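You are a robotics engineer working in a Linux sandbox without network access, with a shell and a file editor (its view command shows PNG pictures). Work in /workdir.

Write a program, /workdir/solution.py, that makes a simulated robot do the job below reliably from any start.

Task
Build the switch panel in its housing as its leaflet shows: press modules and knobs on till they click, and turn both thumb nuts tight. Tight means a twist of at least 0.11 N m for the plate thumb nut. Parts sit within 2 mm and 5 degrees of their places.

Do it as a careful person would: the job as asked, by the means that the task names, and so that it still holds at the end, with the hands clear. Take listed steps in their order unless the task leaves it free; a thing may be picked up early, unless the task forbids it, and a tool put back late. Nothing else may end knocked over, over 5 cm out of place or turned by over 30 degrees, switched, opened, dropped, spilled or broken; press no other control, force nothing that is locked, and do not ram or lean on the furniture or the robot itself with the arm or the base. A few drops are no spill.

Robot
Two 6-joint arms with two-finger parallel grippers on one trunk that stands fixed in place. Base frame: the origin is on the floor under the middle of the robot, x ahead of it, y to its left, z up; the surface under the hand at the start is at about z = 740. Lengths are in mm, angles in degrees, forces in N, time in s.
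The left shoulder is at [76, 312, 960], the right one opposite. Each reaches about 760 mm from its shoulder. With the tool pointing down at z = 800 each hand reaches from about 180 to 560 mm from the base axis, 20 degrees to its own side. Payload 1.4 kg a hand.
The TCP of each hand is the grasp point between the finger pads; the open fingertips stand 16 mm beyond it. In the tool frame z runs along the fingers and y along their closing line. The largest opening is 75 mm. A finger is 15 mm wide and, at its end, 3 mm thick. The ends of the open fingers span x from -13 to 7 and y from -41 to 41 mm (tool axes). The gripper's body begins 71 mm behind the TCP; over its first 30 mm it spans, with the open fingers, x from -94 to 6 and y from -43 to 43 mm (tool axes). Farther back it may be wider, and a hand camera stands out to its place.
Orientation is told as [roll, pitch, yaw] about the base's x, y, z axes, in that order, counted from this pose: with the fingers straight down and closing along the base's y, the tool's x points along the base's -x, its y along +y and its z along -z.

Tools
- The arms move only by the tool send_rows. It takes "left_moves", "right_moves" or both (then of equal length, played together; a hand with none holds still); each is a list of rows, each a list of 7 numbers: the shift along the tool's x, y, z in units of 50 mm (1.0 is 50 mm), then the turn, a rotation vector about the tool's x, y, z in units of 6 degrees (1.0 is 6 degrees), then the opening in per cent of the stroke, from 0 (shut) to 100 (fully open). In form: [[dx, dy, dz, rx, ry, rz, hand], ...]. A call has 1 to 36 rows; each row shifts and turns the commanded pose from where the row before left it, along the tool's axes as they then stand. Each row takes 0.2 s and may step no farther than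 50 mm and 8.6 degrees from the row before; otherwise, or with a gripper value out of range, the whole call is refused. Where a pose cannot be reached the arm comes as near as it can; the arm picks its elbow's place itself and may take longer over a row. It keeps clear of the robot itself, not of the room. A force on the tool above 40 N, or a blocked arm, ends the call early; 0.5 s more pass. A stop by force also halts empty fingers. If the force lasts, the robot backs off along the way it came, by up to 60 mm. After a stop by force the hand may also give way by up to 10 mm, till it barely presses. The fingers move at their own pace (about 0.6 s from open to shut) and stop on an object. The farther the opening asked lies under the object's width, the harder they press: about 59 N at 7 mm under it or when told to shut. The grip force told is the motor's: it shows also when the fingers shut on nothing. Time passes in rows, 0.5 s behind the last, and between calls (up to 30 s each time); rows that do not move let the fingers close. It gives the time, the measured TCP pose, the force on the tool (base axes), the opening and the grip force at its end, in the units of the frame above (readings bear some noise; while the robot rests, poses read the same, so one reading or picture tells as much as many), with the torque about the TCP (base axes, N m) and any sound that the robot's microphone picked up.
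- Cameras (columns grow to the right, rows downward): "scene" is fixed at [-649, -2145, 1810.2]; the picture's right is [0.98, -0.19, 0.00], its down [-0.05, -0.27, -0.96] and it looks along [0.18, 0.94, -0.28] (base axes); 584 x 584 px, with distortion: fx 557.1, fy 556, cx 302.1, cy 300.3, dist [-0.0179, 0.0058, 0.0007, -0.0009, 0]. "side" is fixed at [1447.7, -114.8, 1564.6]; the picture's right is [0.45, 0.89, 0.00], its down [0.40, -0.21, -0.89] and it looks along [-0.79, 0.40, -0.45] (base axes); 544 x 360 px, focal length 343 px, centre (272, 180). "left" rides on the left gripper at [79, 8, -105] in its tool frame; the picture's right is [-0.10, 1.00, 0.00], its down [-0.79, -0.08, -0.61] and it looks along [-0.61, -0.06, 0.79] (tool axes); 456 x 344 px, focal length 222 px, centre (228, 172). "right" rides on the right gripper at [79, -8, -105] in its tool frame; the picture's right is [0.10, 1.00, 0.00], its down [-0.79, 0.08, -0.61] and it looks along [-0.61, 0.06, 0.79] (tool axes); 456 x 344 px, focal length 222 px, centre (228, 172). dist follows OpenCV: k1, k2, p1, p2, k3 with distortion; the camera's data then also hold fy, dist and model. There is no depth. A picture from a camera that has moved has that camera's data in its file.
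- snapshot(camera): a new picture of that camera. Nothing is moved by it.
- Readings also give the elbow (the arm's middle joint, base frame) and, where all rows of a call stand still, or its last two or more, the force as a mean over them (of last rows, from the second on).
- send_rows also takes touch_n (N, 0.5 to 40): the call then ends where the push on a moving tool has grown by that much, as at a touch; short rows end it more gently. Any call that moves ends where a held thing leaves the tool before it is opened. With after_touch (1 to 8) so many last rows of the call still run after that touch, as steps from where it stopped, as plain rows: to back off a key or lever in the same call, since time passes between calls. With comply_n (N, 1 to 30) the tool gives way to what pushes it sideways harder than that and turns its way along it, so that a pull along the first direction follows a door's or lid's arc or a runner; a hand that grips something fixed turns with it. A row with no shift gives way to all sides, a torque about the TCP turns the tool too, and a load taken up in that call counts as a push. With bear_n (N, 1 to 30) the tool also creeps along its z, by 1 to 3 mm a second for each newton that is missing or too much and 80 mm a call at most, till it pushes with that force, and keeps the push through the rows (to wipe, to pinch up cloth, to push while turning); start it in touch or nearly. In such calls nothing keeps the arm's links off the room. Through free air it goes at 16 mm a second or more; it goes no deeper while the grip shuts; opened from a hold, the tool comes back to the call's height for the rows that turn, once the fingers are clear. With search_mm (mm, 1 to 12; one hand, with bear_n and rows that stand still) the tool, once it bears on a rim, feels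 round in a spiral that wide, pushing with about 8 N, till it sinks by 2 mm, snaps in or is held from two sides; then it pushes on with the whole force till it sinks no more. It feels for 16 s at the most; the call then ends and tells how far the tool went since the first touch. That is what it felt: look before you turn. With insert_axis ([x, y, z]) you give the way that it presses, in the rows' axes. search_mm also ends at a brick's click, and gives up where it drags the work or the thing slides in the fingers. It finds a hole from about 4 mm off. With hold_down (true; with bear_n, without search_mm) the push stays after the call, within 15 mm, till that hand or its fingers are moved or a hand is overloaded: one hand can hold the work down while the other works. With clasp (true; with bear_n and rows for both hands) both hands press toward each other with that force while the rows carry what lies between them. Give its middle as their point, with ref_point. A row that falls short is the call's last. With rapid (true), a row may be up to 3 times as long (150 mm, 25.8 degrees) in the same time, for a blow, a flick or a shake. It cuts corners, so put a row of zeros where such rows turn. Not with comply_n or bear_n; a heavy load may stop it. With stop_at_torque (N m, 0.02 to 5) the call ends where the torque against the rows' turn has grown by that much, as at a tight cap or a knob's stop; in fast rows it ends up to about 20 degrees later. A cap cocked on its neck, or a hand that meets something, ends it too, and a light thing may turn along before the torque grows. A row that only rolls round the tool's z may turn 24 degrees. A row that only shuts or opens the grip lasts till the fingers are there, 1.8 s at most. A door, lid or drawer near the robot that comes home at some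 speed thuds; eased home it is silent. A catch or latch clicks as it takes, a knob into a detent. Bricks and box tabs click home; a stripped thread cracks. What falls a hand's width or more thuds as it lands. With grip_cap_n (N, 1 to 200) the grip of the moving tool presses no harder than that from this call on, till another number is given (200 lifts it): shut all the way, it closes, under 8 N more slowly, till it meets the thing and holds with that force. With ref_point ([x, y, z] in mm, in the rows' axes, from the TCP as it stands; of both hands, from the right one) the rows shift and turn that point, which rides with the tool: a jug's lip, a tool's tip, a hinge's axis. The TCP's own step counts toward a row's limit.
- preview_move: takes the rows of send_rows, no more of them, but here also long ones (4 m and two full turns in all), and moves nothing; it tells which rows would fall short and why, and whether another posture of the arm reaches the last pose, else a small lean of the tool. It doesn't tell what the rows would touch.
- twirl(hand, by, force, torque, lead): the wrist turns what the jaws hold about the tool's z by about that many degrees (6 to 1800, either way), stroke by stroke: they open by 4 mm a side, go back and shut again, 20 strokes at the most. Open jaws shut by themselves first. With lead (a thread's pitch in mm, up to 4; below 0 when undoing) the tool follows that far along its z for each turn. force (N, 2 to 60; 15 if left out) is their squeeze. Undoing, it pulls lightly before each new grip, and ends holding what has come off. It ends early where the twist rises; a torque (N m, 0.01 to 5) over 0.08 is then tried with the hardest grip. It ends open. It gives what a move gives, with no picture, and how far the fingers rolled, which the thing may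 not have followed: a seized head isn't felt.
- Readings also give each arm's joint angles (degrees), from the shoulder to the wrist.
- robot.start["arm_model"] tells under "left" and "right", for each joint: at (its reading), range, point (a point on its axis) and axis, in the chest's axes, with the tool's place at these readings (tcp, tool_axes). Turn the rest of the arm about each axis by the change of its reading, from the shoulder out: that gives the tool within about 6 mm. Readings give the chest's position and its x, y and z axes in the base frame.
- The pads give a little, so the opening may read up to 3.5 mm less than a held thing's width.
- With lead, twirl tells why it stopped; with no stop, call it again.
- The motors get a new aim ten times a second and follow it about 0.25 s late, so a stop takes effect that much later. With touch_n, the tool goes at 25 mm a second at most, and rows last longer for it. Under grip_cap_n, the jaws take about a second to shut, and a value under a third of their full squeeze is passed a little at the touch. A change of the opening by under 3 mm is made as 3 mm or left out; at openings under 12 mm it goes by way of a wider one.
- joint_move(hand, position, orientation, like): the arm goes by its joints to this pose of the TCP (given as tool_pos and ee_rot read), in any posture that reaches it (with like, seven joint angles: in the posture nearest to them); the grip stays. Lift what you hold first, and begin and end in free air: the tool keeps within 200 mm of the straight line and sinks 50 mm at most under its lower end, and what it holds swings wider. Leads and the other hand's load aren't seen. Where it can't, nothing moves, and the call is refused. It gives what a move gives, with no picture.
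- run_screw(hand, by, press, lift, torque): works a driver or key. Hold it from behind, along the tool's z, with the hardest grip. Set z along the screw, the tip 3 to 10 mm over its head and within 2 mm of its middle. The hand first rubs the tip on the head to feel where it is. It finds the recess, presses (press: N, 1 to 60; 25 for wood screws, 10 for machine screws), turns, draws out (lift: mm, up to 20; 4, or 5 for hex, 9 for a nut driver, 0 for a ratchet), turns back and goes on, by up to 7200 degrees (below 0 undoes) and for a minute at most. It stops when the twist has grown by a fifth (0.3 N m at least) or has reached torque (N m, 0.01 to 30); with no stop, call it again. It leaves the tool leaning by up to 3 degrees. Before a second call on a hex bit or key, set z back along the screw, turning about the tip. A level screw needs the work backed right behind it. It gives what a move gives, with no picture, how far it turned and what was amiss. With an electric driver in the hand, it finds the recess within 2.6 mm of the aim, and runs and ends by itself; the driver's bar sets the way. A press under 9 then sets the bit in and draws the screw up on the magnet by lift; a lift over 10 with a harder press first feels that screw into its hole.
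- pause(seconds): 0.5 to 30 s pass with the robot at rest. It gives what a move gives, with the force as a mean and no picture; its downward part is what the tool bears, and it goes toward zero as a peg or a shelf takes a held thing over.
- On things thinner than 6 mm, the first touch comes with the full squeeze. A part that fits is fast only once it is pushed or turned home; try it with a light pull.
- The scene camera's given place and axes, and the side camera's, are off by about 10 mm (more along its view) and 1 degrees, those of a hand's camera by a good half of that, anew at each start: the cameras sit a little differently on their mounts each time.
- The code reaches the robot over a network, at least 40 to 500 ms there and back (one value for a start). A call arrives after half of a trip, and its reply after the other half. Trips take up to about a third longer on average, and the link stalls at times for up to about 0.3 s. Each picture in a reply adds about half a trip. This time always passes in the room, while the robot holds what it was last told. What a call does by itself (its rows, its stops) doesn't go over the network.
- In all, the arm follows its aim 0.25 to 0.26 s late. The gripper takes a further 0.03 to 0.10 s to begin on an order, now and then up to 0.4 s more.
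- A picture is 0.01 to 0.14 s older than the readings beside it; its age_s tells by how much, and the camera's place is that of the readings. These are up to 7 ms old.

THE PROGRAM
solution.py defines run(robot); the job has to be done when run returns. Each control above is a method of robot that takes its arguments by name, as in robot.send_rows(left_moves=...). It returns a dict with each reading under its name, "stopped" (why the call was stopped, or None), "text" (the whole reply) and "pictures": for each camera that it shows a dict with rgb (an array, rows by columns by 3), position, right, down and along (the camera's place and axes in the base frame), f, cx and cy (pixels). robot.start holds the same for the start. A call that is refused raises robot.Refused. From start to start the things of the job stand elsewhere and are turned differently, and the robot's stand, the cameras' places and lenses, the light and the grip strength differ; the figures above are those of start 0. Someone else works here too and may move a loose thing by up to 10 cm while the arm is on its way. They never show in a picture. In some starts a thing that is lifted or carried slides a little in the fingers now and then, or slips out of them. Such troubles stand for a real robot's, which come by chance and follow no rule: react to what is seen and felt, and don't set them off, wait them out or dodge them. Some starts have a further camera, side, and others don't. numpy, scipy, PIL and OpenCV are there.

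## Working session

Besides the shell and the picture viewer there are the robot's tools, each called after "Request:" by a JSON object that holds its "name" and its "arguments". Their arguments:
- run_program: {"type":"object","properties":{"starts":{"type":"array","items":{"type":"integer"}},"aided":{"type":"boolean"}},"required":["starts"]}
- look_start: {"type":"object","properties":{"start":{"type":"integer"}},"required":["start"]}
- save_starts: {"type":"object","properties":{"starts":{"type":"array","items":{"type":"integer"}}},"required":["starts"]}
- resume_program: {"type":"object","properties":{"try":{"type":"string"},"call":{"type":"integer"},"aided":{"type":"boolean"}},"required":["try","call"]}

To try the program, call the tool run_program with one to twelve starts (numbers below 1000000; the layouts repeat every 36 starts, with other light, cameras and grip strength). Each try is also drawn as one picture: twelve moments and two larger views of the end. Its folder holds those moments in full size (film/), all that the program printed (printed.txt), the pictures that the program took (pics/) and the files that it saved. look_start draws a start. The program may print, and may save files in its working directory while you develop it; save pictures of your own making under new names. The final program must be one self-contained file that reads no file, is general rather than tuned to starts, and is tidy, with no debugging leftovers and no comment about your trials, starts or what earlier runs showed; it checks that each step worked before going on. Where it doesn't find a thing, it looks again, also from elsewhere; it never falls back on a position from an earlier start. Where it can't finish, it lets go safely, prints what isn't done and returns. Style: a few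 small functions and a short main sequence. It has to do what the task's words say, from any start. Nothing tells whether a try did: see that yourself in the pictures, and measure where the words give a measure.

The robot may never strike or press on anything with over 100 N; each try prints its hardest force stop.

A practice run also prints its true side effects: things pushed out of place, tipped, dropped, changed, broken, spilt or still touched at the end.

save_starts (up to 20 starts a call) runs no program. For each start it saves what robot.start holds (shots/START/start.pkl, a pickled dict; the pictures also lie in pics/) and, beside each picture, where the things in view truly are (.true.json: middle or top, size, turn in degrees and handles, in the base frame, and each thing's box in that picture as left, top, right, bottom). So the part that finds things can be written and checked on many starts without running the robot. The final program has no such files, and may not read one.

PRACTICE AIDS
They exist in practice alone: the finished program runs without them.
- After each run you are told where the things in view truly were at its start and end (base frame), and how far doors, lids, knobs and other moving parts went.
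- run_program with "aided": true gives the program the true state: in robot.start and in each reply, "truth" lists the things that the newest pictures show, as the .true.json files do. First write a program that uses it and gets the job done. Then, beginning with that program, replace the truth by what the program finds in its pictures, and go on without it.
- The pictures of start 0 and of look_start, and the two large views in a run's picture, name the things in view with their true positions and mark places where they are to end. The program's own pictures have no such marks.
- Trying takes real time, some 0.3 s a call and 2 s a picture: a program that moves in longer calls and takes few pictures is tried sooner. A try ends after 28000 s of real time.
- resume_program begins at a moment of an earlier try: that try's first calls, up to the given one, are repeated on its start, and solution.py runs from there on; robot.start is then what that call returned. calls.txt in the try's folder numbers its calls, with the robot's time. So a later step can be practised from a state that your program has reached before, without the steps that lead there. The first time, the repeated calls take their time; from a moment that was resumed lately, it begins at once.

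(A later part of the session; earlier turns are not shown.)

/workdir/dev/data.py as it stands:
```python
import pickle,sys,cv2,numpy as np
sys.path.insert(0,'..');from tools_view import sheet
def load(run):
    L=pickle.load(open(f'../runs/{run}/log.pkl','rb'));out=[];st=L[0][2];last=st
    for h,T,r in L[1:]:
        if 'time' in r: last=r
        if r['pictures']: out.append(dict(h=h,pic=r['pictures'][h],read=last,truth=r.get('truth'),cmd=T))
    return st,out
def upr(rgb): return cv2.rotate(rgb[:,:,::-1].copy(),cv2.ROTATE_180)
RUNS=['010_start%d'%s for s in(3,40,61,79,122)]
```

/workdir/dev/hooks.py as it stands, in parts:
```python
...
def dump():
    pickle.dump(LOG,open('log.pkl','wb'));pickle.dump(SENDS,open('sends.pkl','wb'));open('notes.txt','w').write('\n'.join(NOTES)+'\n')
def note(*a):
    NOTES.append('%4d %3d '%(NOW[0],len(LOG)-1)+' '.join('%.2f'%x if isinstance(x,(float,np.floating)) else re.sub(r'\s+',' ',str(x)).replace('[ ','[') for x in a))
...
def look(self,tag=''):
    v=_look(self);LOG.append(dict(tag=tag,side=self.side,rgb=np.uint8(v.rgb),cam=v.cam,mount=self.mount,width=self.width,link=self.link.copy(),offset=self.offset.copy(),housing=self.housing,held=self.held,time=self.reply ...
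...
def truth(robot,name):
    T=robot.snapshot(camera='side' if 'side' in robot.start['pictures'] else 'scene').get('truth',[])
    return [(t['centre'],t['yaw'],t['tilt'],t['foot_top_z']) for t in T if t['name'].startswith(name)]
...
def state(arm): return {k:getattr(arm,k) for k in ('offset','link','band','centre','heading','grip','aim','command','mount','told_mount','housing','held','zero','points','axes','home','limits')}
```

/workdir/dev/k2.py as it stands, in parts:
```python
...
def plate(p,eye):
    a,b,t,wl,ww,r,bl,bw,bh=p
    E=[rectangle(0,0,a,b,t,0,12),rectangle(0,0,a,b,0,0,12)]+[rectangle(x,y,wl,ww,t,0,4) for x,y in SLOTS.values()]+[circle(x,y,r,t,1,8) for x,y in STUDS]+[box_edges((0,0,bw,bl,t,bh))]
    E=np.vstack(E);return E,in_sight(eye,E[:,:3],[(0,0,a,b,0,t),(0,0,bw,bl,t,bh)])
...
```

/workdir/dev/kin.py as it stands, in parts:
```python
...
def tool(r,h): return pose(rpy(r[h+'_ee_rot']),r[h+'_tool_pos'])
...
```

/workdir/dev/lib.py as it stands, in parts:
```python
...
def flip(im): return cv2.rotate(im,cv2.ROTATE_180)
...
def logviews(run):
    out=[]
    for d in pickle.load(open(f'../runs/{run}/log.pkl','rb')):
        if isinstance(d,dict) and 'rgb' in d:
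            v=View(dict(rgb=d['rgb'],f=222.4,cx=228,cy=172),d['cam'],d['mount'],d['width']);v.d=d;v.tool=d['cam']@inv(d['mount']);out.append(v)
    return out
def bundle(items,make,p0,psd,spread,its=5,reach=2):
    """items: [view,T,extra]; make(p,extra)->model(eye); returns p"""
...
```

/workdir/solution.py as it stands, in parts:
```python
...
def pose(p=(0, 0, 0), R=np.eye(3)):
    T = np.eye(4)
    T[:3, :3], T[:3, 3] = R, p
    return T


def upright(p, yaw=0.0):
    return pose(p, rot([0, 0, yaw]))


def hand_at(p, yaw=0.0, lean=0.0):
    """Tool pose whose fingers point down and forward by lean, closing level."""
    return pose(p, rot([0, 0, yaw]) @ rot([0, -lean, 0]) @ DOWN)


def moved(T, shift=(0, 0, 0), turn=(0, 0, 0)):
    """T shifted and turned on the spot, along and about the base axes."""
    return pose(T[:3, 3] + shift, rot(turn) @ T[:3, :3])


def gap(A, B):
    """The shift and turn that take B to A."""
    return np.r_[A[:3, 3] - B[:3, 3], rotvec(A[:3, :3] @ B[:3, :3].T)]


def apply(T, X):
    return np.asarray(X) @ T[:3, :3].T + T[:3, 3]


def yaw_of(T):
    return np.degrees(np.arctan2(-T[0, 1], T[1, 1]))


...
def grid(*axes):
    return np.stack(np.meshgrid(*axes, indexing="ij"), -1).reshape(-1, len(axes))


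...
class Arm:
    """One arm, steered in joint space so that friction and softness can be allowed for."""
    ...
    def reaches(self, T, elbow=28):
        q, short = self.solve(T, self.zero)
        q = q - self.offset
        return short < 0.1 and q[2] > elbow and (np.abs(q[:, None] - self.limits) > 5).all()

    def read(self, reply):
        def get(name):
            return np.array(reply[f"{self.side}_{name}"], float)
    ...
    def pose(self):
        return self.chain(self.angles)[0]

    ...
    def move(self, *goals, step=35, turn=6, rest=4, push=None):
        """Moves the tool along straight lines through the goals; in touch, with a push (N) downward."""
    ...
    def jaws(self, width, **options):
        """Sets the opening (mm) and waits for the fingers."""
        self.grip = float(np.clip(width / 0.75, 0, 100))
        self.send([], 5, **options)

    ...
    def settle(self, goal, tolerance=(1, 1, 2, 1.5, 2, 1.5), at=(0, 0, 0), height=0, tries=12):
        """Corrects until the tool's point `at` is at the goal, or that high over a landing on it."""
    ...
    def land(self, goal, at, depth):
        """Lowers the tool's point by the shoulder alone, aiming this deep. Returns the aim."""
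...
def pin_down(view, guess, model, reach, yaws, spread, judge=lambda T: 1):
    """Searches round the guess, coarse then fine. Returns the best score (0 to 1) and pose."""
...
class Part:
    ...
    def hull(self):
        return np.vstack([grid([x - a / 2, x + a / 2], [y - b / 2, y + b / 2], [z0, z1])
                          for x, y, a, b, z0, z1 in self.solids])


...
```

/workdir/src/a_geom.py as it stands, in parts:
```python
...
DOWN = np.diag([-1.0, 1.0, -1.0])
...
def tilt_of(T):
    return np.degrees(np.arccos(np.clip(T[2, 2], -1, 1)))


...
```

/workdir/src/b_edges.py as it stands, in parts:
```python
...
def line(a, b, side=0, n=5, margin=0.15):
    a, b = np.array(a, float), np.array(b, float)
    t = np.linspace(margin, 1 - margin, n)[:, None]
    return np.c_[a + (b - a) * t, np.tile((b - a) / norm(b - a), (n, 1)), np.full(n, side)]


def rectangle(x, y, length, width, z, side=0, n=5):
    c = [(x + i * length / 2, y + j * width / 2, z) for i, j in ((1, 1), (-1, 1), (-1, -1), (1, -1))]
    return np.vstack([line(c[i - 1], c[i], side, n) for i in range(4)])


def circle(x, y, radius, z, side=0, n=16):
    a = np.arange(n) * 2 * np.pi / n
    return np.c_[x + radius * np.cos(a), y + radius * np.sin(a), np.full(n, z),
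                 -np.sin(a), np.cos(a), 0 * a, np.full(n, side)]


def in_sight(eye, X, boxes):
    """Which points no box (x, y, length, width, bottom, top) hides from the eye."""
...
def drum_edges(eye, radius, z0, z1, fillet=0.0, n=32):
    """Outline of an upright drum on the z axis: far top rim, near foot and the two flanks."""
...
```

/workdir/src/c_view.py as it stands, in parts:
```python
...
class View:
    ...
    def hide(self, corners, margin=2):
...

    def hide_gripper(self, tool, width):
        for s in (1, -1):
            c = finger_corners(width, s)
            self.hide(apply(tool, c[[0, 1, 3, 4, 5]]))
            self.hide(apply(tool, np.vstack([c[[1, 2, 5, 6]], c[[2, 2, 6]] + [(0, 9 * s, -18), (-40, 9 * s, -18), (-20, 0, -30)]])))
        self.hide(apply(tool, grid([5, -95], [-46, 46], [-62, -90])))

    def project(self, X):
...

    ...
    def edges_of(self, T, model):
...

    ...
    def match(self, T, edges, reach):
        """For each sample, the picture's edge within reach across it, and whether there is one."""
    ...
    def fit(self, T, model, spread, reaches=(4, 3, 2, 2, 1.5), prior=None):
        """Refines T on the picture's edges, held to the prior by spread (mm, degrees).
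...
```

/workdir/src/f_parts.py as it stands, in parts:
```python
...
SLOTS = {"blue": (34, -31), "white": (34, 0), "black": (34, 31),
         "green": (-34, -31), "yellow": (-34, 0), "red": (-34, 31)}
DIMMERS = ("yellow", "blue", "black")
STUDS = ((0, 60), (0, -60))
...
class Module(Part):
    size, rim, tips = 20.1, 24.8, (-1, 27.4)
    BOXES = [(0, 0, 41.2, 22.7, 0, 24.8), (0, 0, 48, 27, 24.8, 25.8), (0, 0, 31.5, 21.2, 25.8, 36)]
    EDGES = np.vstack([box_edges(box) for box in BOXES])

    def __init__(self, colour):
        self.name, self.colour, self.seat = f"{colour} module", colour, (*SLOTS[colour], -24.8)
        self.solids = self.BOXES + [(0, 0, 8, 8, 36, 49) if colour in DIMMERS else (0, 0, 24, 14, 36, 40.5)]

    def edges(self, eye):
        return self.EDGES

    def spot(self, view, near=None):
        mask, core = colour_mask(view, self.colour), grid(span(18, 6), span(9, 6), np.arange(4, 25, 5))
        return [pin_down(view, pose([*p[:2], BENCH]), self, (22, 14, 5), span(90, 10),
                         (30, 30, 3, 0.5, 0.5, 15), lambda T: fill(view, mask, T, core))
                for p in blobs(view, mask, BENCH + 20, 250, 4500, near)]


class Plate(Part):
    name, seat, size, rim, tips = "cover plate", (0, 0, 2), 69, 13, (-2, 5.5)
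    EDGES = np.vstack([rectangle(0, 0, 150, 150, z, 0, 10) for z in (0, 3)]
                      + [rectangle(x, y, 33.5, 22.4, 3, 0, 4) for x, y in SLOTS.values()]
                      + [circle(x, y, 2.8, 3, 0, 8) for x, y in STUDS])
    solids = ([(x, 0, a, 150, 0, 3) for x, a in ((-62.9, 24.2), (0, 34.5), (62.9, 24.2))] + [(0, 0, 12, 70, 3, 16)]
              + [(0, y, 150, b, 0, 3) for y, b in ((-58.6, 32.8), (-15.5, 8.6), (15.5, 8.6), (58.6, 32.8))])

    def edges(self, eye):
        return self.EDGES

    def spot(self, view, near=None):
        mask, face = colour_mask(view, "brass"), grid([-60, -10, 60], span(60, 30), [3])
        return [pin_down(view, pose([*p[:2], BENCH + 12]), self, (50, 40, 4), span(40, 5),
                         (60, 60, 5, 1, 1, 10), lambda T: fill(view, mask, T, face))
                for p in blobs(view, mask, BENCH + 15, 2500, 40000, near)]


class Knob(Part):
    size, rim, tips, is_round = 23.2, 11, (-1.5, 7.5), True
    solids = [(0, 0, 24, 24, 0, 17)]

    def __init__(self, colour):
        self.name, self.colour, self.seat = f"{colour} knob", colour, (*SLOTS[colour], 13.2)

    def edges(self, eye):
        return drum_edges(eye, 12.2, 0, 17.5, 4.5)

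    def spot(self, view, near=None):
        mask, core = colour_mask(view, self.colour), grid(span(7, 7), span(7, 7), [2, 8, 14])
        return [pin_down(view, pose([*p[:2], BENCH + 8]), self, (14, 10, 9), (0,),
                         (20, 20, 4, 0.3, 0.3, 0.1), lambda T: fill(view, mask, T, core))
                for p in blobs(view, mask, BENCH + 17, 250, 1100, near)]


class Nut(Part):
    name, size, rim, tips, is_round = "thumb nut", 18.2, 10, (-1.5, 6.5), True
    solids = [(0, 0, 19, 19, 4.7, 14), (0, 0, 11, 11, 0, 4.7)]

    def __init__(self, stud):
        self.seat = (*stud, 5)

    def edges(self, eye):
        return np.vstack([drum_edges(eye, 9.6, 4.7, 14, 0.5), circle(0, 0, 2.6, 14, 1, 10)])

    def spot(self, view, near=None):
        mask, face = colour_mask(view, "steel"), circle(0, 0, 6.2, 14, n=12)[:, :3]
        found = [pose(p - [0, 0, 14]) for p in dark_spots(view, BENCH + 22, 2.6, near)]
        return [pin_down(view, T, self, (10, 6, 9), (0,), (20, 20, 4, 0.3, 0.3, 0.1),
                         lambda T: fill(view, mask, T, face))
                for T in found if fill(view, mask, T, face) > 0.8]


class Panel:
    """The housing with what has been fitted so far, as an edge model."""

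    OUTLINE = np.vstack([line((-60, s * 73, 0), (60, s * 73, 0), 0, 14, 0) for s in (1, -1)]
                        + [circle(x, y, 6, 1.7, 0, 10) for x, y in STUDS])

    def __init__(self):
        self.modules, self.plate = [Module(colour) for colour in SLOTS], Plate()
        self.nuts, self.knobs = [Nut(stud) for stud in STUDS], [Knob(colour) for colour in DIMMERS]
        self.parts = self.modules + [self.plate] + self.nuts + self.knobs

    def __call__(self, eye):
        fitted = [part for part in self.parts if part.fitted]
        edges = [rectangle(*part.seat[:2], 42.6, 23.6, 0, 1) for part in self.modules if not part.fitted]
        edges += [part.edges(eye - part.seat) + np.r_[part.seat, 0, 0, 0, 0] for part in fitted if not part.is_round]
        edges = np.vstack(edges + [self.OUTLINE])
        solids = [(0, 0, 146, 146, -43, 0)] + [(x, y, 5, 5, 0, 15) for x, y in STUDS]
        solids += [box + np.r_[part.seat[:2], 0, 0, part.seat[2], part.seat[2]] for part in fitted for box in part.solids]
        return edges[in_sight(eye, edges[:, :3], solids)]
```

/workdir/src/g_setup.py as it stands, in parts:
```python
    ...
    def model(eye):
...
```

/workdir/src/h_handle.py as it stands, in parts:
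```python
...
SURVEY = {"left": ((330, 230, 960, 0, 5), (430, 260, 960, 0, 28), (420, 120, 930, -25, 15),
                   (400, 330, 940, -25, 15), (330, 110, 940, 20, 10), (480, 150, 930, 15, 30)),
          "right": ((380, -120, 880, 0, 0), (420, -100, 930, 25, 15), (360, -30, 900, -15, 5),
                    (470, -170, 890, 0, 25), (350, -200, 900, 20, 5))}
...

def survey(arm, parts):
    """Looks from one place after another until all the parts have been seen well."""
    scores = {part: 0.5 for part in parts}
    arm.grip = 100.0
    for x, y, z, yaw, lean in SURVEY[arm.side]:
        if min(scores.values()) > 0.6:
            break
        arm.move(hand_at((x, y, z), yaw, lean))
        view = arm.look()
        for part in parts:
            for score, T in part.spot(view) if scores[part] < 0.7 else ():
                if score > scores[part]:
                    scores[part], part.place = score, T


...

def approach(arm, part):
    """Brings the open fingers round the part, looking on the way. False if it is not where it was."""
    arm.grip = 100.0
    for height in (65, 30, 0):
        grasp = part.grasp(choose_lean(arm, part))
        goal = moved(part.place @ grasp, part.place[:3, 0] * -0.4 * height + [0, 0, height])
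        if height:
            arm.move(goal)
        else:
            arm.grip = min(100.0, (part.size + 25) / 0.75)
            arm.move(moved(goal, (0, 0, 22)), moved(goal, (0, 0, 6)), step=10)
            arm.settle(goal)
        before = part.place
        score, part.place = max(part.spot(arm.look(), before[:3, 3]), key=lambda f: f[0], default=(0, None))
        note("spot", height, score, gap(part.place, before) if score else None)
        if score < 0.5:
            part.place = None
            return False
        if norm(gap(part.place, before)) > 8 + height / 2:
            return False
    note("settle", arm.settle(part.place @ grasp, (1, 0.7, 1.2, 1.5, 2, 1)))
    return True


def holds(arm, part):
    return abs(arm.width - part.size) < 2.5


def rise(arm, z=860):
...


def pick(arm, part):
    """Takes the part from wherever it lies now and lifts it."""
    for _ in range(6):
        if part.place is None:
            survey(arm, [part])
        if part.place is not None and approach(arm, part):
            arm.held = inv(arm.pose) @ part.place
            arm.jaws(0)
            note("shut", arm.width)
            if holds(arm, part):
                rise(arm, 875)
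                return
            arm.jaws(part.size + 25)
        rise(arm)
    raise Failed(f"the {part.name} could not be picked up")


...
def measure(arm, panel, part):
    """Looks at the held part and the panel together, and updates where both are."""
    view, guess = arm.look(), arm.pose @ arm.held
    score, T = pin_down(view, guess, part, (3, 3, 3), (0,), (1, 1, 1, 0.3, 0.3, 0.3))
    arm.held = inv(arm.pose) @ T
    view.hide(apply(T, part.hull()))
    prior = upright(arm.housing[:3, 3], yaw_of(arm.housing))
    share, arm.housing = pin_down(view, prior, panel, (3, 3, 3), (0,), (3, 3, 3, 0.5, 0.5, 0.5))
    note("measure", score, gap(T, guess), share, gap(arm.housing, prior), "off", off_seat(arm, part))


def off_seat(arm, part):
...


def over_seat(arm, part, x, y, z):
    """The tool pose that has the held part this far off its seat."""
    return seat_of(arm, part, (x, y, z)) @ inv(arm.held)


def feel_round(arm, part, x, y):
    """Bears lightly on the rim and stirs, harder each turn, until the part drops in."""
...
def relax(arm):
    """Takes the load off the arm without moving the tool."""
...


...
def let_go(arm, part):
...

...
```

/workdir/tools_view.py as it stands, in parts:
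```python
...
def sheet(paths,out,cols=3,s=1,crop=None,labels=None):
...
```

```bash
cd /workdir && python3 - <<'E'
p='/workdir/src/h_handle.py';s=open(p).read()
i=s.index('def survey');j=s.index('def holds')
s=s[:i]+'''def sightings(arm, panel, parts, near=None):
    """Takes a picture; for each part, its best score and its place from the housing."""
    view = arm.look()
    view.hide(apply(arm.housing, grid([-73, 73], [-73, 73], [-43, 2])))
    for part in panel.parts:
        if part.fitted:
            view.hide_part(arm.housing @ pose(part.seat), part)
    found = []
    for part in parts:
        score, T = max(part.spot(view, near), key=lambda f: f[0], default=(0, np.eye(4)))
        found.append((score - part.sure, inv(arm.housing) @ upright(T[:3, 3], (yaw_of(T) + 90) % 180 - 90)))
    return found


def survey(arm, panel, parts):
    """Looks from one place after another until all the parts have been seen well."""
    best = dict.fromkeys(parts, 0)
    arm.grip = 100.0
    for x, y, z, yaw, lean in SURVEY[arm.side]:
        parts = [part for part in parts if best[part] < 0.1]
        if parts:
            arm.move(hand_at((x, y, z), yaw, lean))
            for part, (score, place) in zip(parts, sightings(arm, panel, parts)):
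                if score > best[part]:
                    best[part], part.place = score, place


def facing(arm, part, place):
    """The part's pose in the base frame; a round one is turned to face the shoulder."""
    T = arm.housing @ place
    x, y = T[:2, 3] - arm.points[0, :2]
    return T @ upright((0, 0, 0), np.degrees(np.arctan2(y, x)) - yaw_of(T)) if part.is_round else T


def seat_of(arm, part):
    return facing(arm, part, pose(part.seat))


def choose_lean(arm, part):
    """The steepest hand that reaches both the part and its seat."""
    seat = seat_of(arm, part)
    places = (facing(arm, part, part.place), seat, moved(seat, (0, 0, part.rim + 10)))
    for elbow, leans in ((32, (32, 36, 40, 44, 47)), (24, (47,)), (20, (50, 53, 56))):
        for lean in leans:
            if all(arm.reaches(T @ part.grasp(lean), elbow) for T in places):
                return lean
    return 57


def approach(arm, panel, part):
    """Brings the open fingers round the part, looking on the way. False if it is not where it was."""
    arm.grip = 100.0
    for height in (65, 30, 0):
        grasp, T = part.grasp(choose_lean(arm, part)), facing(arm, part, part.place)
        goal = moved(T @ grasp, T[:3, 0] * -0.4 * height + [0, 0, height])
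        if height:
            arm.move(goal)
        else:
            arm.grip = min(100.0, (part.size + part.room) / 0.75)
            arm.move(moved(goal, (0, 0, 30)), moved(goal, (0, 0, 20)), step=10)
            n = arm.settle(goal, (2, part.room / 6, 3, 2, 2, 2), height=16)
            arm.land(goal, (0, 0, 0), -1)
            note("down", n, gap(arm.pose, goal))
            arm.settle(goal, (1.5, 1, 2, 1.5, 2, 1.5))
        before = part.place
        score, part.place = sightings(arm, panel, [part], T[:3, 3])[0]
        note("spot", height, score, gap(part.place, before))
        if score < 0:
            part.place = None
            return False
        if norm(gap(part.place, before)[:3]) > 8 + height / 2:
            return False
    note("settle", arm.settle(facing(arm, part, part.place) @ grasp, (1, 0.7, 1.2, 1.5, 2, 1)))
    return True


'''+s[j:]
s=s.replace('def pick(arm, part):','def pick(arm, panel, part):').replace('survey(arm, [part])','survey(arm, panel, [part])').replace('approach(arm, part):\n            arm.held = inv(arm.pose) @ part.place','approach(arm, panel, part):\n            arm.held = inv(arm.pose) @ facing(arm, part, part.place)')
s=s.replace('arm.jaws(part.size + 25)','arm.jaws(part.size + part.room)').replace('view.hide(apply(T, part.hull()))','view.hide_part(T, part)').replace('seat_of(arm, part, (x, y, z)) @ inv(arm.held)','moved(seat_of(arm, part), (x, y, z)) @ inv(arm.held)').replace('    pick(arm, part)','    pick(arm, panel, part)')
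open(p,'w').write(s)
p='/workdir/src/c_view.py';s=open(p).read()
s=s.replace('''    def hide_gripper(''','''    def hide_part(self, T, part):
        for x, y, length, width, z0, z1 in part.solids:
            self.hide(apply(T, grid([x - length / 2, x + length / 2], [y - width / 2, y + width / 2], [z0, z1])))

    def hide_gripper(''')
open(p,'w').write(s)
p='/workdir/src/f_parts.py';s=open(p).read()
s=s.replace('size, rim, tips = 20.1, 24.8, (-1, 27.4)','size, room, rim, tips, sure = 20.1, 25, 24.8, (-1, 27.4), 0.5')
s=s.replace('name, seat, size, rim, tips = "cover plate", (0, 0, 2), 69, 13, (-2, 5.5)','name, seat = "cover plate", (0, 0, 2)\n    size, room, rim, tips, sure = 69, 6, 13, (-2, 5.5), 0.65')
s=s.replace('size, rim, tips, is_round = 23.2, 11, (-1.5, 7.5), True','size, room, rim, tips, sure, is_round = 23.2, 14, 11, (-2, 7.5), 0.72, True')
s=s.replace('name, size, rim, tips, is_round = "thumb nut", 18.2, 10, (-1.5, 6.5), True','name = "thumb nut"\n    size, room, rim, tips, sure, is_round = 18.2, 14, 10, (-2, 6.5), 0.68, True')
open(p,'w').write(s)
E
cat > dev/resume.py <<'E'
"""usage: resume.py run experiment.py [fitted] -> solution.py with that run's saved state"""
import sys,base64,glob
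run,exp=sys.argv[1:3]
blob=base64.b64encode(open(f'/workdir/runs/{run}/state.pkl','rb').read()).decode()
src=''.join(open(f).read() for f in sorted(glob.glob('/workdir/src/[a-y]_*.py')))+open('/workdir/dev/hooks.py').read()
src+=f'''
import base64
STATE=pickle.loads(base64.b64decode("{blob}"))
def restore(robot):
    arms=[]
    for side in ('left','right'):
        a=Arm.__new__(Arm);a.__dict__.update(STATE[side]);a.robot,a.side,a.heard=robot,side,set();a.read(robot.start);arms.append(a)
    panel=Panel()
    for p in panel.parts[:STATE.get('fitted',6)]: p.fitted=True
    return arms+[panel]
'''
open('/workdir/solution.py','w').write(src+open(exp).read())
E
cat >> dev/hooks.py <<'E'
def save(L,R,panel):
    dump();pickle.dump(dict(left=state(L),right=state(R),fitted=sum(p.fitted for p in panel.parts)),open('state.pkl','wb'))
E
cat > dev/e13.py <<'E'
def run(robot):
    L,R,panel=restore(robot);part=panel.plate
    try:
        survey(R,panel,[part]);lean=choose_lean(R,part);note('lean',lean,part.place[:3,3])
        for z in (70,35):
            R.move(moved(seat_of(R,part),(0,0,z))@part.grasp(lean));v=R.look('empty')
            s,H=pin_down(v,R.housing,panel,(4,4,4),(0,),(3,3,3,.5,.5,.5));note(s,gap(H,R.housing));R.housing=H
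        rise(R);H0=R.housing
        pick(R,panel,part)
        for x,y,z in ((0,-110,60),(0,-60,40),(0,0,60),(0,0,35),(0,0,22)):
            R.housing=H0;R.move(over_seat(R,part,x,y,z));R.settle(over_seat(R,part,x,y,z),(2,2,3,1,1,1));measure(R,panel,part)
        R.housing=H0
        at=R.held[:3,3]
        note(R.settle(over_seat(R,part,0,0,part.rim),(0.5, 0.4, 2.5, .6, .8, 0.3), at, 4.5))
        note(feel_round(R,part,0,0));measure(R,panel,part)
    finally: save(L,R,panel)
E
cd dev && python3 resume.py 016_start0 e13.py
```

```text
(no output)
```

Request:
{"name": "resume_program", "arguments": {"try": "016_start0", "call": 259}}

```text
start 0: the program ran to its end; ended at 523 s after 52 calls; force stops 0; side effects: gs cover is still touched; picture: runs/017_start0/film.png
truly, at the start (base frame, mm): brass cover plate middle [590.0, -185.0, 760.0], turned -90.0 degrees; black dimmer module middle [630.0, 231.0, 764.0], turned -81.0 degrees; white switch module middle [404.0, 245.0, 760.0], turned -94.0 degrees; blue dimmer module middle [402.0, 132.0, 764.0], turned -121.0 degrees; red switch module middle [545.0, 242.0, 760.0], turned -122.0 degrees; yellow dimmer module middle [505.0, 175.0, 764.0], turned -99.0 degrees; green switch module middle [471.0, 237.0, 760.0], turned -83.0 degrees; plate thumb nut middle [415.0, -9.0, 755.0], turned -91.0 degrees; plate thumb nut middle [425.0, -58.0, 755.0], turned -94.0 degrees; black dimmer knob middle [425.0, -110.0, 756.0], turned -90.0 degrees; blue dimmer knob middle [425.0, -162.0, 756.0], turned -90.0 degrees; yellow dimmer knob middle [425.0, -214.0, 756.0], turned -90.0 degrees; water pipe leaflet middle [420.0, 696.0, 873.0], turned 180.0 degrees
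truly, at the end (base frame, mm): brass cover plate middle [561.0, 29.0, 798.0], turned -90.0 degrees; black dimmer module middle [594.0, 61.0, 783.0], turned -90.0 degrees; white switch module middle [594.0, 30.0, 779.0], turned -91.0 degrees; blue dimmer module middle [594.0, -1.0, 783.0], turned -90.0 degrees; red switch module middle [526.0, 61.0, 779.0], turned -90.0 degrees; yellow dimmer module middle [526.0, 30.0, 783.0], turned -91.0 degrees; green switch module middle [526.0, -1.0, 779.0], turned -90.0 degrees; plate thumb nut middle [425.0, -58.0, 755.0], turned -94.0 degrees; black dimmer knob middle [425.0, -110.0, 756.0], turned -90.0 degrees; blue dimmer knob middle [425.0, -162.0, 756.0], turned -90.0 degrees; yellow dimmer knob middle [425.0, -214.0, 756.0], turned -90.0 degrees; switch panel leaflet middle [795.0, -42.0, 873.0], turned -88.0 degrees; water pipe leaflet middle [420.0, 696.0, 873.0], turned 180.0 degrees
```

```bash
cd /workdir; cut -c1-190 runs/017_start0/notes.txt; cd dev; cat > t.py <<'E'
from lib import *
V=logviews('017_start0');panel=Panel()
for p in panel.modules:p.fitted=True
ims=[flip(np.uint8(v.rgb[:,:,::-1])) for v in V[-7:]]+[flip(np.uint8(V[2].rgb[:,:,::-1]))]
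sheet(ims,'../v/a.png',4)
E
python3 t.py
```

```text
 431   0 lean 36 [29.2 -216.9 -33.2]
 436   1 0.78 [-1.7 -0.5 2.4 0.3 -0.2 0.2]
 439   2 0.77 [3.3 -0.2 -0.6 0.1 -0.1 -0.4]
 444   3 spot 65 0.34 [0.5 2.7 2.8 -0.4 0.3 0.3]
 450   4 spot 30 0.32 [0.2 -2. -1.3 -0. -0. -0.2]
 461   4 down 1 [-0.3 -0. 0.7 -0.5 0.1 -0.2]
 461   5 spot 0 0.20 [-0.2 -0.6 -0.4 -0. -0. -0.1]
 461   5 settle 0
 468   5 shut 69.30
 480   6 measure 0.85 [-0.1 0.5 0.4 -0.3 0. 0.1] 0.66 [0.9 -0.2 0.1 -0.1 -0.2 0.2] off [-2.5 -110. 57.4 0. -0. -0.1]
 486   7 measure 0.86 [0. -0. 0. -0. -0. -0.] 0.62 [1.2 -2.7 -1.1 0.1 -0.4 -0.3] off [0.1 -57. 43.1 0.7 -0.6 0.4]
 489   8 measure 0.87 [0. 0. 0. -0. -0. -0.1] 0.76 [-1.5 2. 1.7 0.3 -0.1 0.2] off [2.6 -3.6 56.8 -0. -0. -0.5]
 501   9 measure 0.90 [0.1 0. 0.1 0. -1.2 -0. ] 0.72 [0.8 0.2 0.6 0.4 -0.4 -0.1] off [-0.9 -0.7 34.4 0.1 -1.4 0.3]
 504  10 measure 0.98 [0.2 -0. -0.1 0. -0.1 0. ] 0.70 [-1.8 1.2 0.3 0.2 -0.6 0. ] off [2.5 -3. 20.7 -0.4 0.7 -0.4]
 508  10 2
 509  10  landed [1.6 1.1 0. 0.3 0.1 0.1]
 511  10  feel 0 [0.6 0.2 -0.5 0.2 0.2 0.1]
 513  10  feel 1 [1.4 -0.8 -0.9 -0.2 0. 0. ]
 515  10  feel 2 [2.1 -1.9 -0.9 -0.4 -0.3 -0.1]
 518  10  feel 3 [2.8 -1.8 -0.9 -0.4 -0.4 -0.1]
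 520  10  feel 4 [-0.4 -1.7 -3.1 -0.4 0.5 0. ]
 522  10  feel 5 [0. -0.6 -7.7 0. 0.7 -0. ]
 522  10 True
 522  11 measure 0.72 [0.2 -0.1 0.2 0.2 -0.4 0.1] 0 [0. 0. 0. 0. 0. 0.] off [0.3 -0.6 5. 0.7 -0. 0.1]
```

View /workdir/v/a.png

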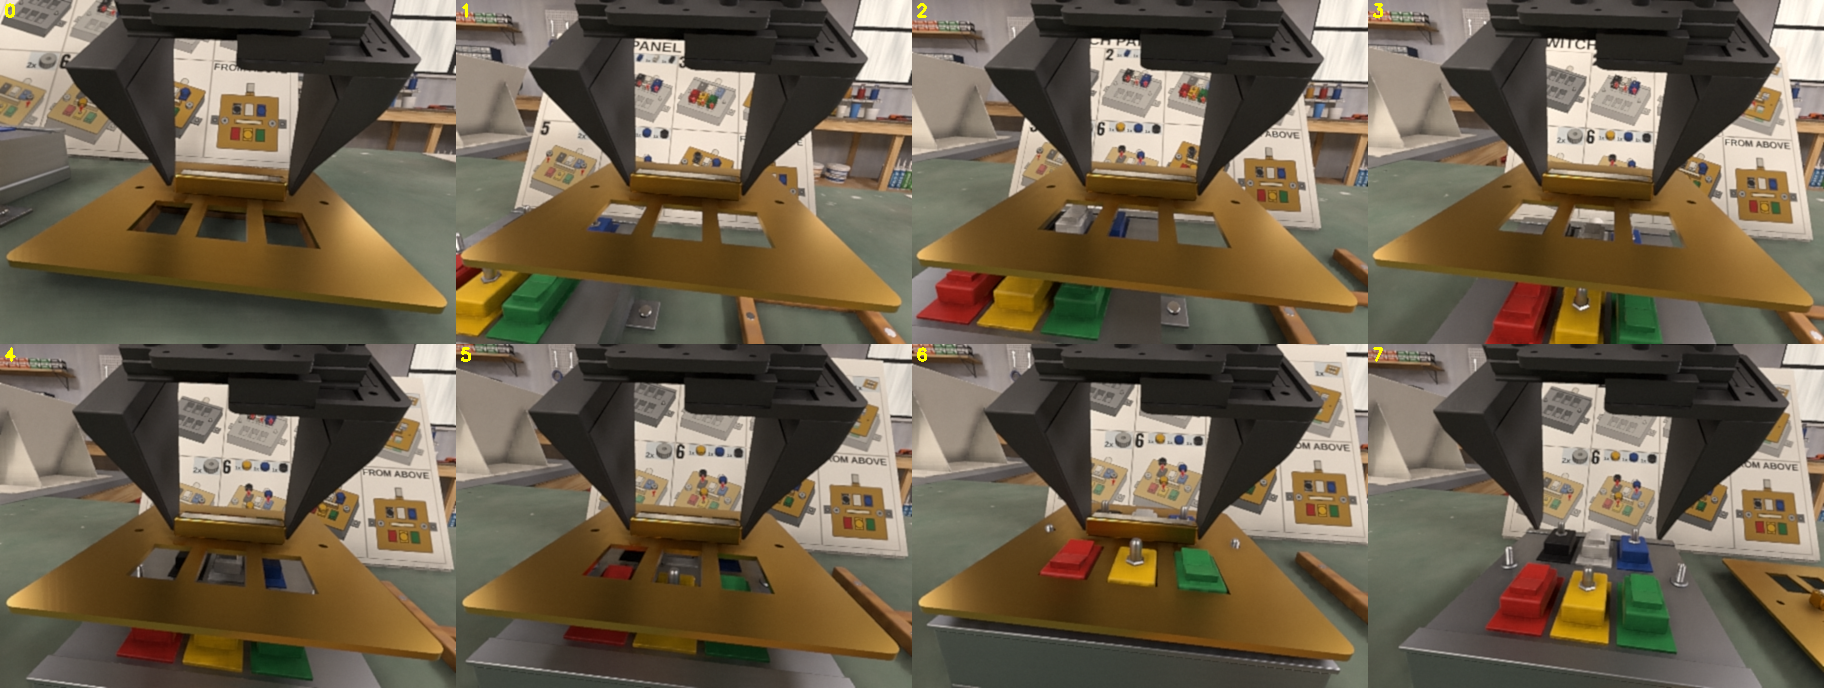

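```bash
cd /workdir/dev; cat >> lib.py <<'E'
def hits(v,T,model,s=4,box=None):
    out=cv2.resize(np.uint8(v.rgb[:,:,::-1]),None,fx=s,fy=s,interpolation=cv2.INTER_CUBIC)
    E=v.edges_of(T,model);n,off,sh=v.match(T,E,1.5);uv=v.project(apply(T,E[:,:3]))
    for p,o,k in zip(uv,off,sh):
        if k: cv2.circle(out,tuple(np.int32(((p+0.5)*s-0.5)*16)),26,(255,0,255) if np.isnan(o) else (0,255,255) if abs(o)<.5 else (0,0,255),-1,16,4)
    out=flip(out)
    return out if box is None else out[box[1]*s:box[3]*s,box[0]*s:box[2]*s]
E
cat > t.py <<'E'
from lib import *
V=logviews('017_start0');panel=Panel()
for p in panel.modules:p.fitted=True
v=V[2];s,T=pin_down(v,v.d['housing'],panel,(4,4,4),(0,),(3,3,3,.5,.5,.5))
cv2.imwrite('../v/a.png',hits(v,T,panel,5,(20,175,390,344)))
E
python3 t.py
```

```text
(no output)
```

View /workdir/v/a.png

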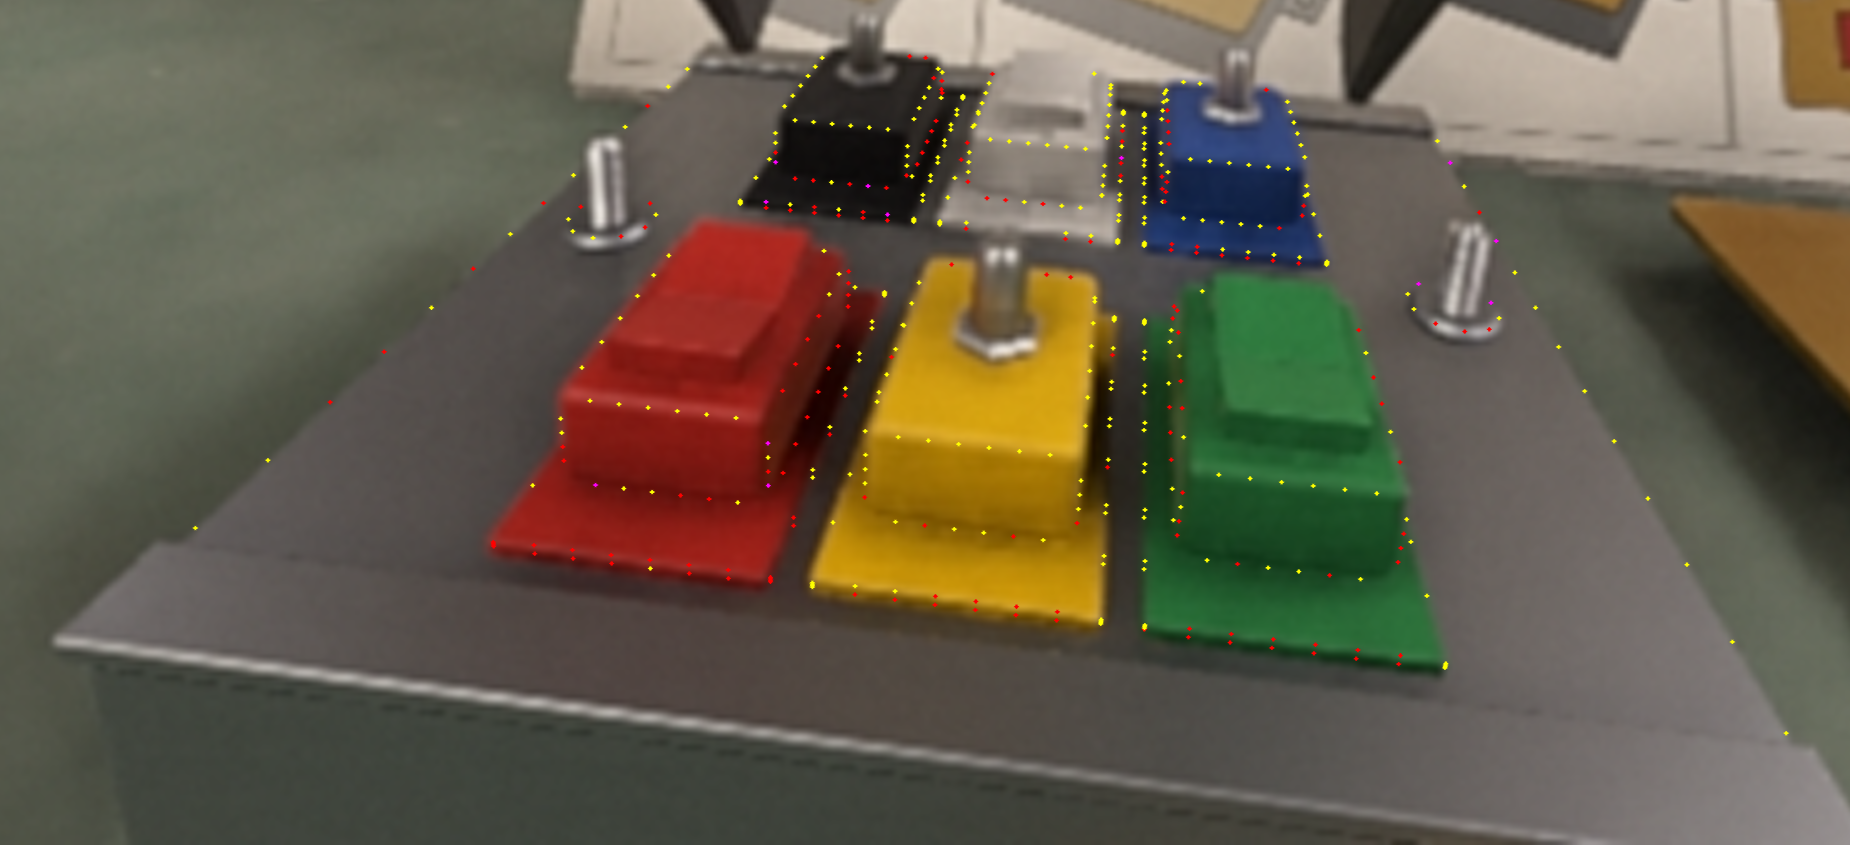

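```bash
cd /workdir/dev; cat > k4.py <<'E'
from lib import *
names='sl sw oy rx rz ry fl fw fz hl hw hz sr sz pr pz'.split()
p0=np.array([42.6,23.6,73,73,2.2,73,48,27,1,31.5,21.2,11.2,2.5,15,3,24.2])
def make(p,k,eye):
    sl,sw,oy,rx,rz,ry,fl,fw,fz,hl,hw,hz,sr,sz,pr,pz=p;E=[];B=[(0,0,146,146,-43,0)]
    for i,(c,(x,y)) in enumerate(SLOTS.items()):
        if i>=k: E.append(rectangle(x,y,sl,sw,0,1));continue
        E+=[rectangle(x,y,fl,fw,fz,0,6),rectangle(x,y,hl,hw,hz,0,6)];B+=[(x,y,fl,fw,0,fz),(x,y,hl,hw,0,hz)]
        if c in DIMMERS: E.append(drum_edges(eye-[x,y,0],pr,14,pz,.3,8)[-16::2]+[x,y,0,0,0,0,0]);B.append((x,y,4,4,0,24))
        else: B.append((x,y,24,14,0,15.7))
    for s in (1,-1):
        E+=[line((-56,s*oy,0),(56,s*oy,0),0,14,0),line((s*rx,-68,rz),(s*rx,68,rz),0,16,0)]+[line((s*62,t*ry,rz),(s*71,t*ry,rz),0,3,0) for t in (1,-1)]
        E.append(drum_edges(eye-[0,s*60,0],sr,4,sz-1,.3,8)[-16::2]+[0,s*60,0,0,0,0,0])
    E=np.vstack(E);return E,in_sight(eye,E[:,:3],B)
def mod(p,k):
    def m(eye): E,vis=make(p,k,eye);return E[vis]
    return m
items=[]
for run in ('016_start0','016_start40','016_start61','017_start0'):
    V=logviews(run);k=0;prev=None
    for v in V:
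        d=v.d
        if d['tag'] in('full','empty'): items.append([v,d['housing'],6])
        elif d['tag']=='' and d['held'] is not None and run[:3]=='016':
            c=(inv(d['housing'])@v.tool@d['held'])[:2,3];k=int(np.argmin([norm(c-s) for s in SLOTS.values()]));v.hide_part(v.tool@d['held'],Module('blue'));items.append([v,d['housing'],k])
for it in items: it[1]=pin_down(it[0],it[1],mod(p0,it[2]),(6,6,4),(0,),(5,5,5,1,1,1))[1]
p=bundle(items,make,p0,np.ones(len(p0)),(5,5,5,1,1,1),6)
print(dict(zip(names,p.round(2).tolist())));print(np.array([v.fit(T,mod(p,k),(5,5,5,1,1,1),(2,1.5))[1] for v,T,k in items]))
v,T,k=items[-1];a=hits(v,T,mod(p,k),4,(20,175,390,344));v,T,k=[i for i in items if i[2]==4][3];cv2.imwrite('../v/a.png',np.vstack([a,hits(v,T,mod(p,k),4,(20,175,390,344))]))
E
python3 k4.py
```

```text
res nan nan 
p [42.71 23.76 73.19 73.09  2.19 73.09 49.05 27.17  1.47 32.11 20.32 12.57  2.14 15.    3.03 24.2 ] 
sd [0.03 0.02 0.02 0.02 0.02 0.03 0.06 0.03 0.03 0.04 0.03 0.02 0.01 1.   0.02 1.  ]
{'sl': 42.71, 'sw': 23.76, 'oy': 73.19, 'rx': 73.09, 'rz': 2.19, 'ry': 73.09, 'fl': 49.05, 'fw': 27.17, 'fz': 1.47, 'hl': 32.11, 'hw': 20.32, 'hz': 12.57, 'sr': 2.14, 'sz': 15.0, 'pr': 3.03, 'pz': 24.2}
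[0.96 0.92 0.88 0.84 0.78 0.81 0.86 0.87 0.88 0.87 0.82 0.78 0.85 0.83 0.78 0.76 0.59 0.66 0.56 0.94 0.97 0.91 0.91 0.84 0.83 0.87 0.84 0.87 0.86 0.71 0.59 0.63 0.81 0.82 0.89 0.84 0.79
 0.73 0.64 0.62 0.67 0.87 0.9  0.84 0.8  0.73 0.6  0.   0.76 0.77 0.87 0.84 0.83 0.86 0.77 0.81 0.82 0.74 0.79 0.66 0.82 0.77]
numpy/_core/fromnumeric.py:3860: RuntimeWarning: Mean of empty slice.
  return _methods._mean(a, axis=axis, dtype=dtype,
numpy/_core/_methods.py:144: RuntimeWarning: invalid value encountered in scalar divide
  ret = ret.dtype.type(ret / rcount)
```

View /workdir/v/a.png

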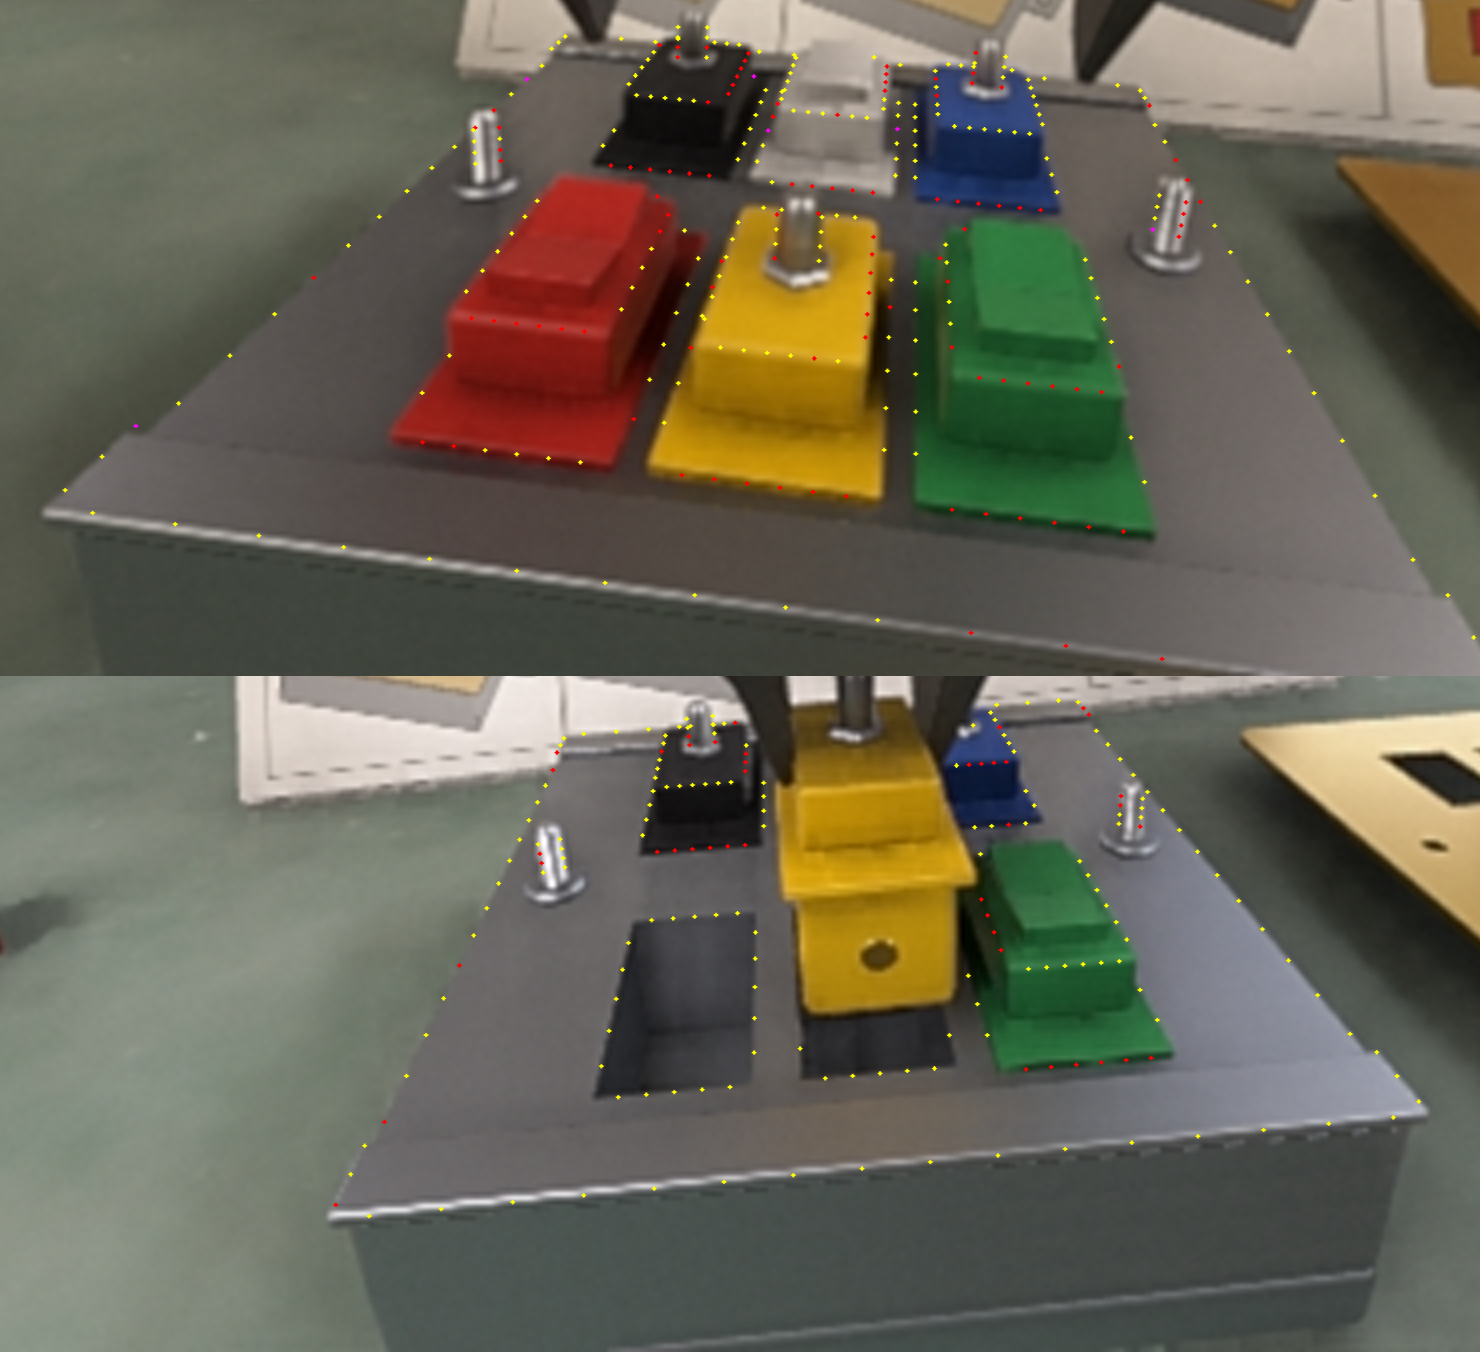

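```bash
cd /workdir && python3 - <<'E'
p='/workdir/src/f_parts.py';s=open(p).read()
i=s.index('class Panel')
s=s[:i]+'''class Panel:
    """The housing with what has been fitted so far; called with the eye's place, its edge model."""

    OUTLINE = np.vstack([line((-56, s * 73.2, 0), (56, s * 73.2, 0), 0, 14, 0) for s in (1, -1)]
                        + [line((s * 73.1, -68, 2.2), (s * 73.1, 68, 2.2), 0, 16, 0) for s in (1, -1)]
                        + [line((s * 62, t * 73.1, 2.2), (s * 71, t * 73.1, 2.2), 0, 4, 0) for s, t in grid([1, -1], [1, -1])])

    def __init__(self):
        self.modules, self.plate = [Module(colour) for colour in SLOTS], Plate()
        self.nuts, self.knobs = [Nut(stud) for stud in STUDS], [Knob(colour) for colour in DIMMERS]
        self.parts = self.modules + [self.plate] + self.nuts + self.knobs

    def __call__(self, eye):
        edges = [Plate.EDGES + np.r_[Plate.seat, 0, 0, 0, 0] if self.plate.fitted else self.OUTLINE]
        for module in self.modules:
            x, y, _ = module.seat
            if module.fitted:
                edges += [rectangle(x, y, 49, 27.2, 1.5, 0, 4), rectangle(x, y, 32.1, 20.3, 12.5, 0, 3)]
            else:
                edges.append(rectangle(x, y, 42.7, 23.7, 0, 1))
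        solids = [(0, 0, 146, 146, -43, 0)] + [(x, y, 5, 5, 0, 15) for x, y in STUDS]
        solids += [box + np.r_[part.seat[:2], 0, 0, part.seat[2], part.seat[2]]
                   for part in self.parts if part.fitted for box in part.solids]
        edges = np.vstack(edges)
        return edges[in_sight(eye, edges[:, :3], solids)]


'''
open(p,'w').write(s)
E
cat > dev/e14.py <<'E'
def run(robot):
    L,R,panel=restore(robot);part=panel.plate
    try:
        x,y=off_seat(R,part)[:2]
        for push in (2,5,8):
            R.move(over_seat(R,part,x,y,0),step=3,push=push);note(push,off_seat(R,part),R.force)
        R.move(over_seat(R,part,x,y,0),push=0);relax(R);note(off_seat(R,part));R.look('seated')
        let_go(R,part);part.fitted=True
        v=R.look('plate on');s,H=pin_down(v,R.housing,panel,(4,4,4),(0,),(3,3,3,.5,.5,.5));note(s,gap(H,R.housing))
        note(truth(robot,'brass c'))
        part=panel.nuts[1]
        pick(R,panel,part);note('lean',tilt_of(R.pose@pose(R=DOWN)))
        at=R.held[:3,3]
        R.move(over_seat(R,part,0,0,part.rim+50),over_seat(R,part,0,0,part.rim+16),step=25);measure(R,panel,part)
        R.settle(over_seat(R,part,0,0,part.rim),(1,1,2.5,1,1.5,1),at,6);measure(R,panel,part)
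        note(R.settle(over_seat(R,part,0,0,part.rim),(0.5,0.4,2.5,1,1.5,.7),at,4.5));measure(R,panel,part)
        note(feel_round(R,part,0,0));measure(R,panel,part)
        note(truth(robot,'plate th'))
    finally: save(L,R,panel)
E
cd dev && python3 resume.py 017_start0 e14.py; tail -2 ../runs/017_start0/calls.txt | cut -c1-100
```

```text
310 522.6 s send_rows
311 522.8 s snapshot
```

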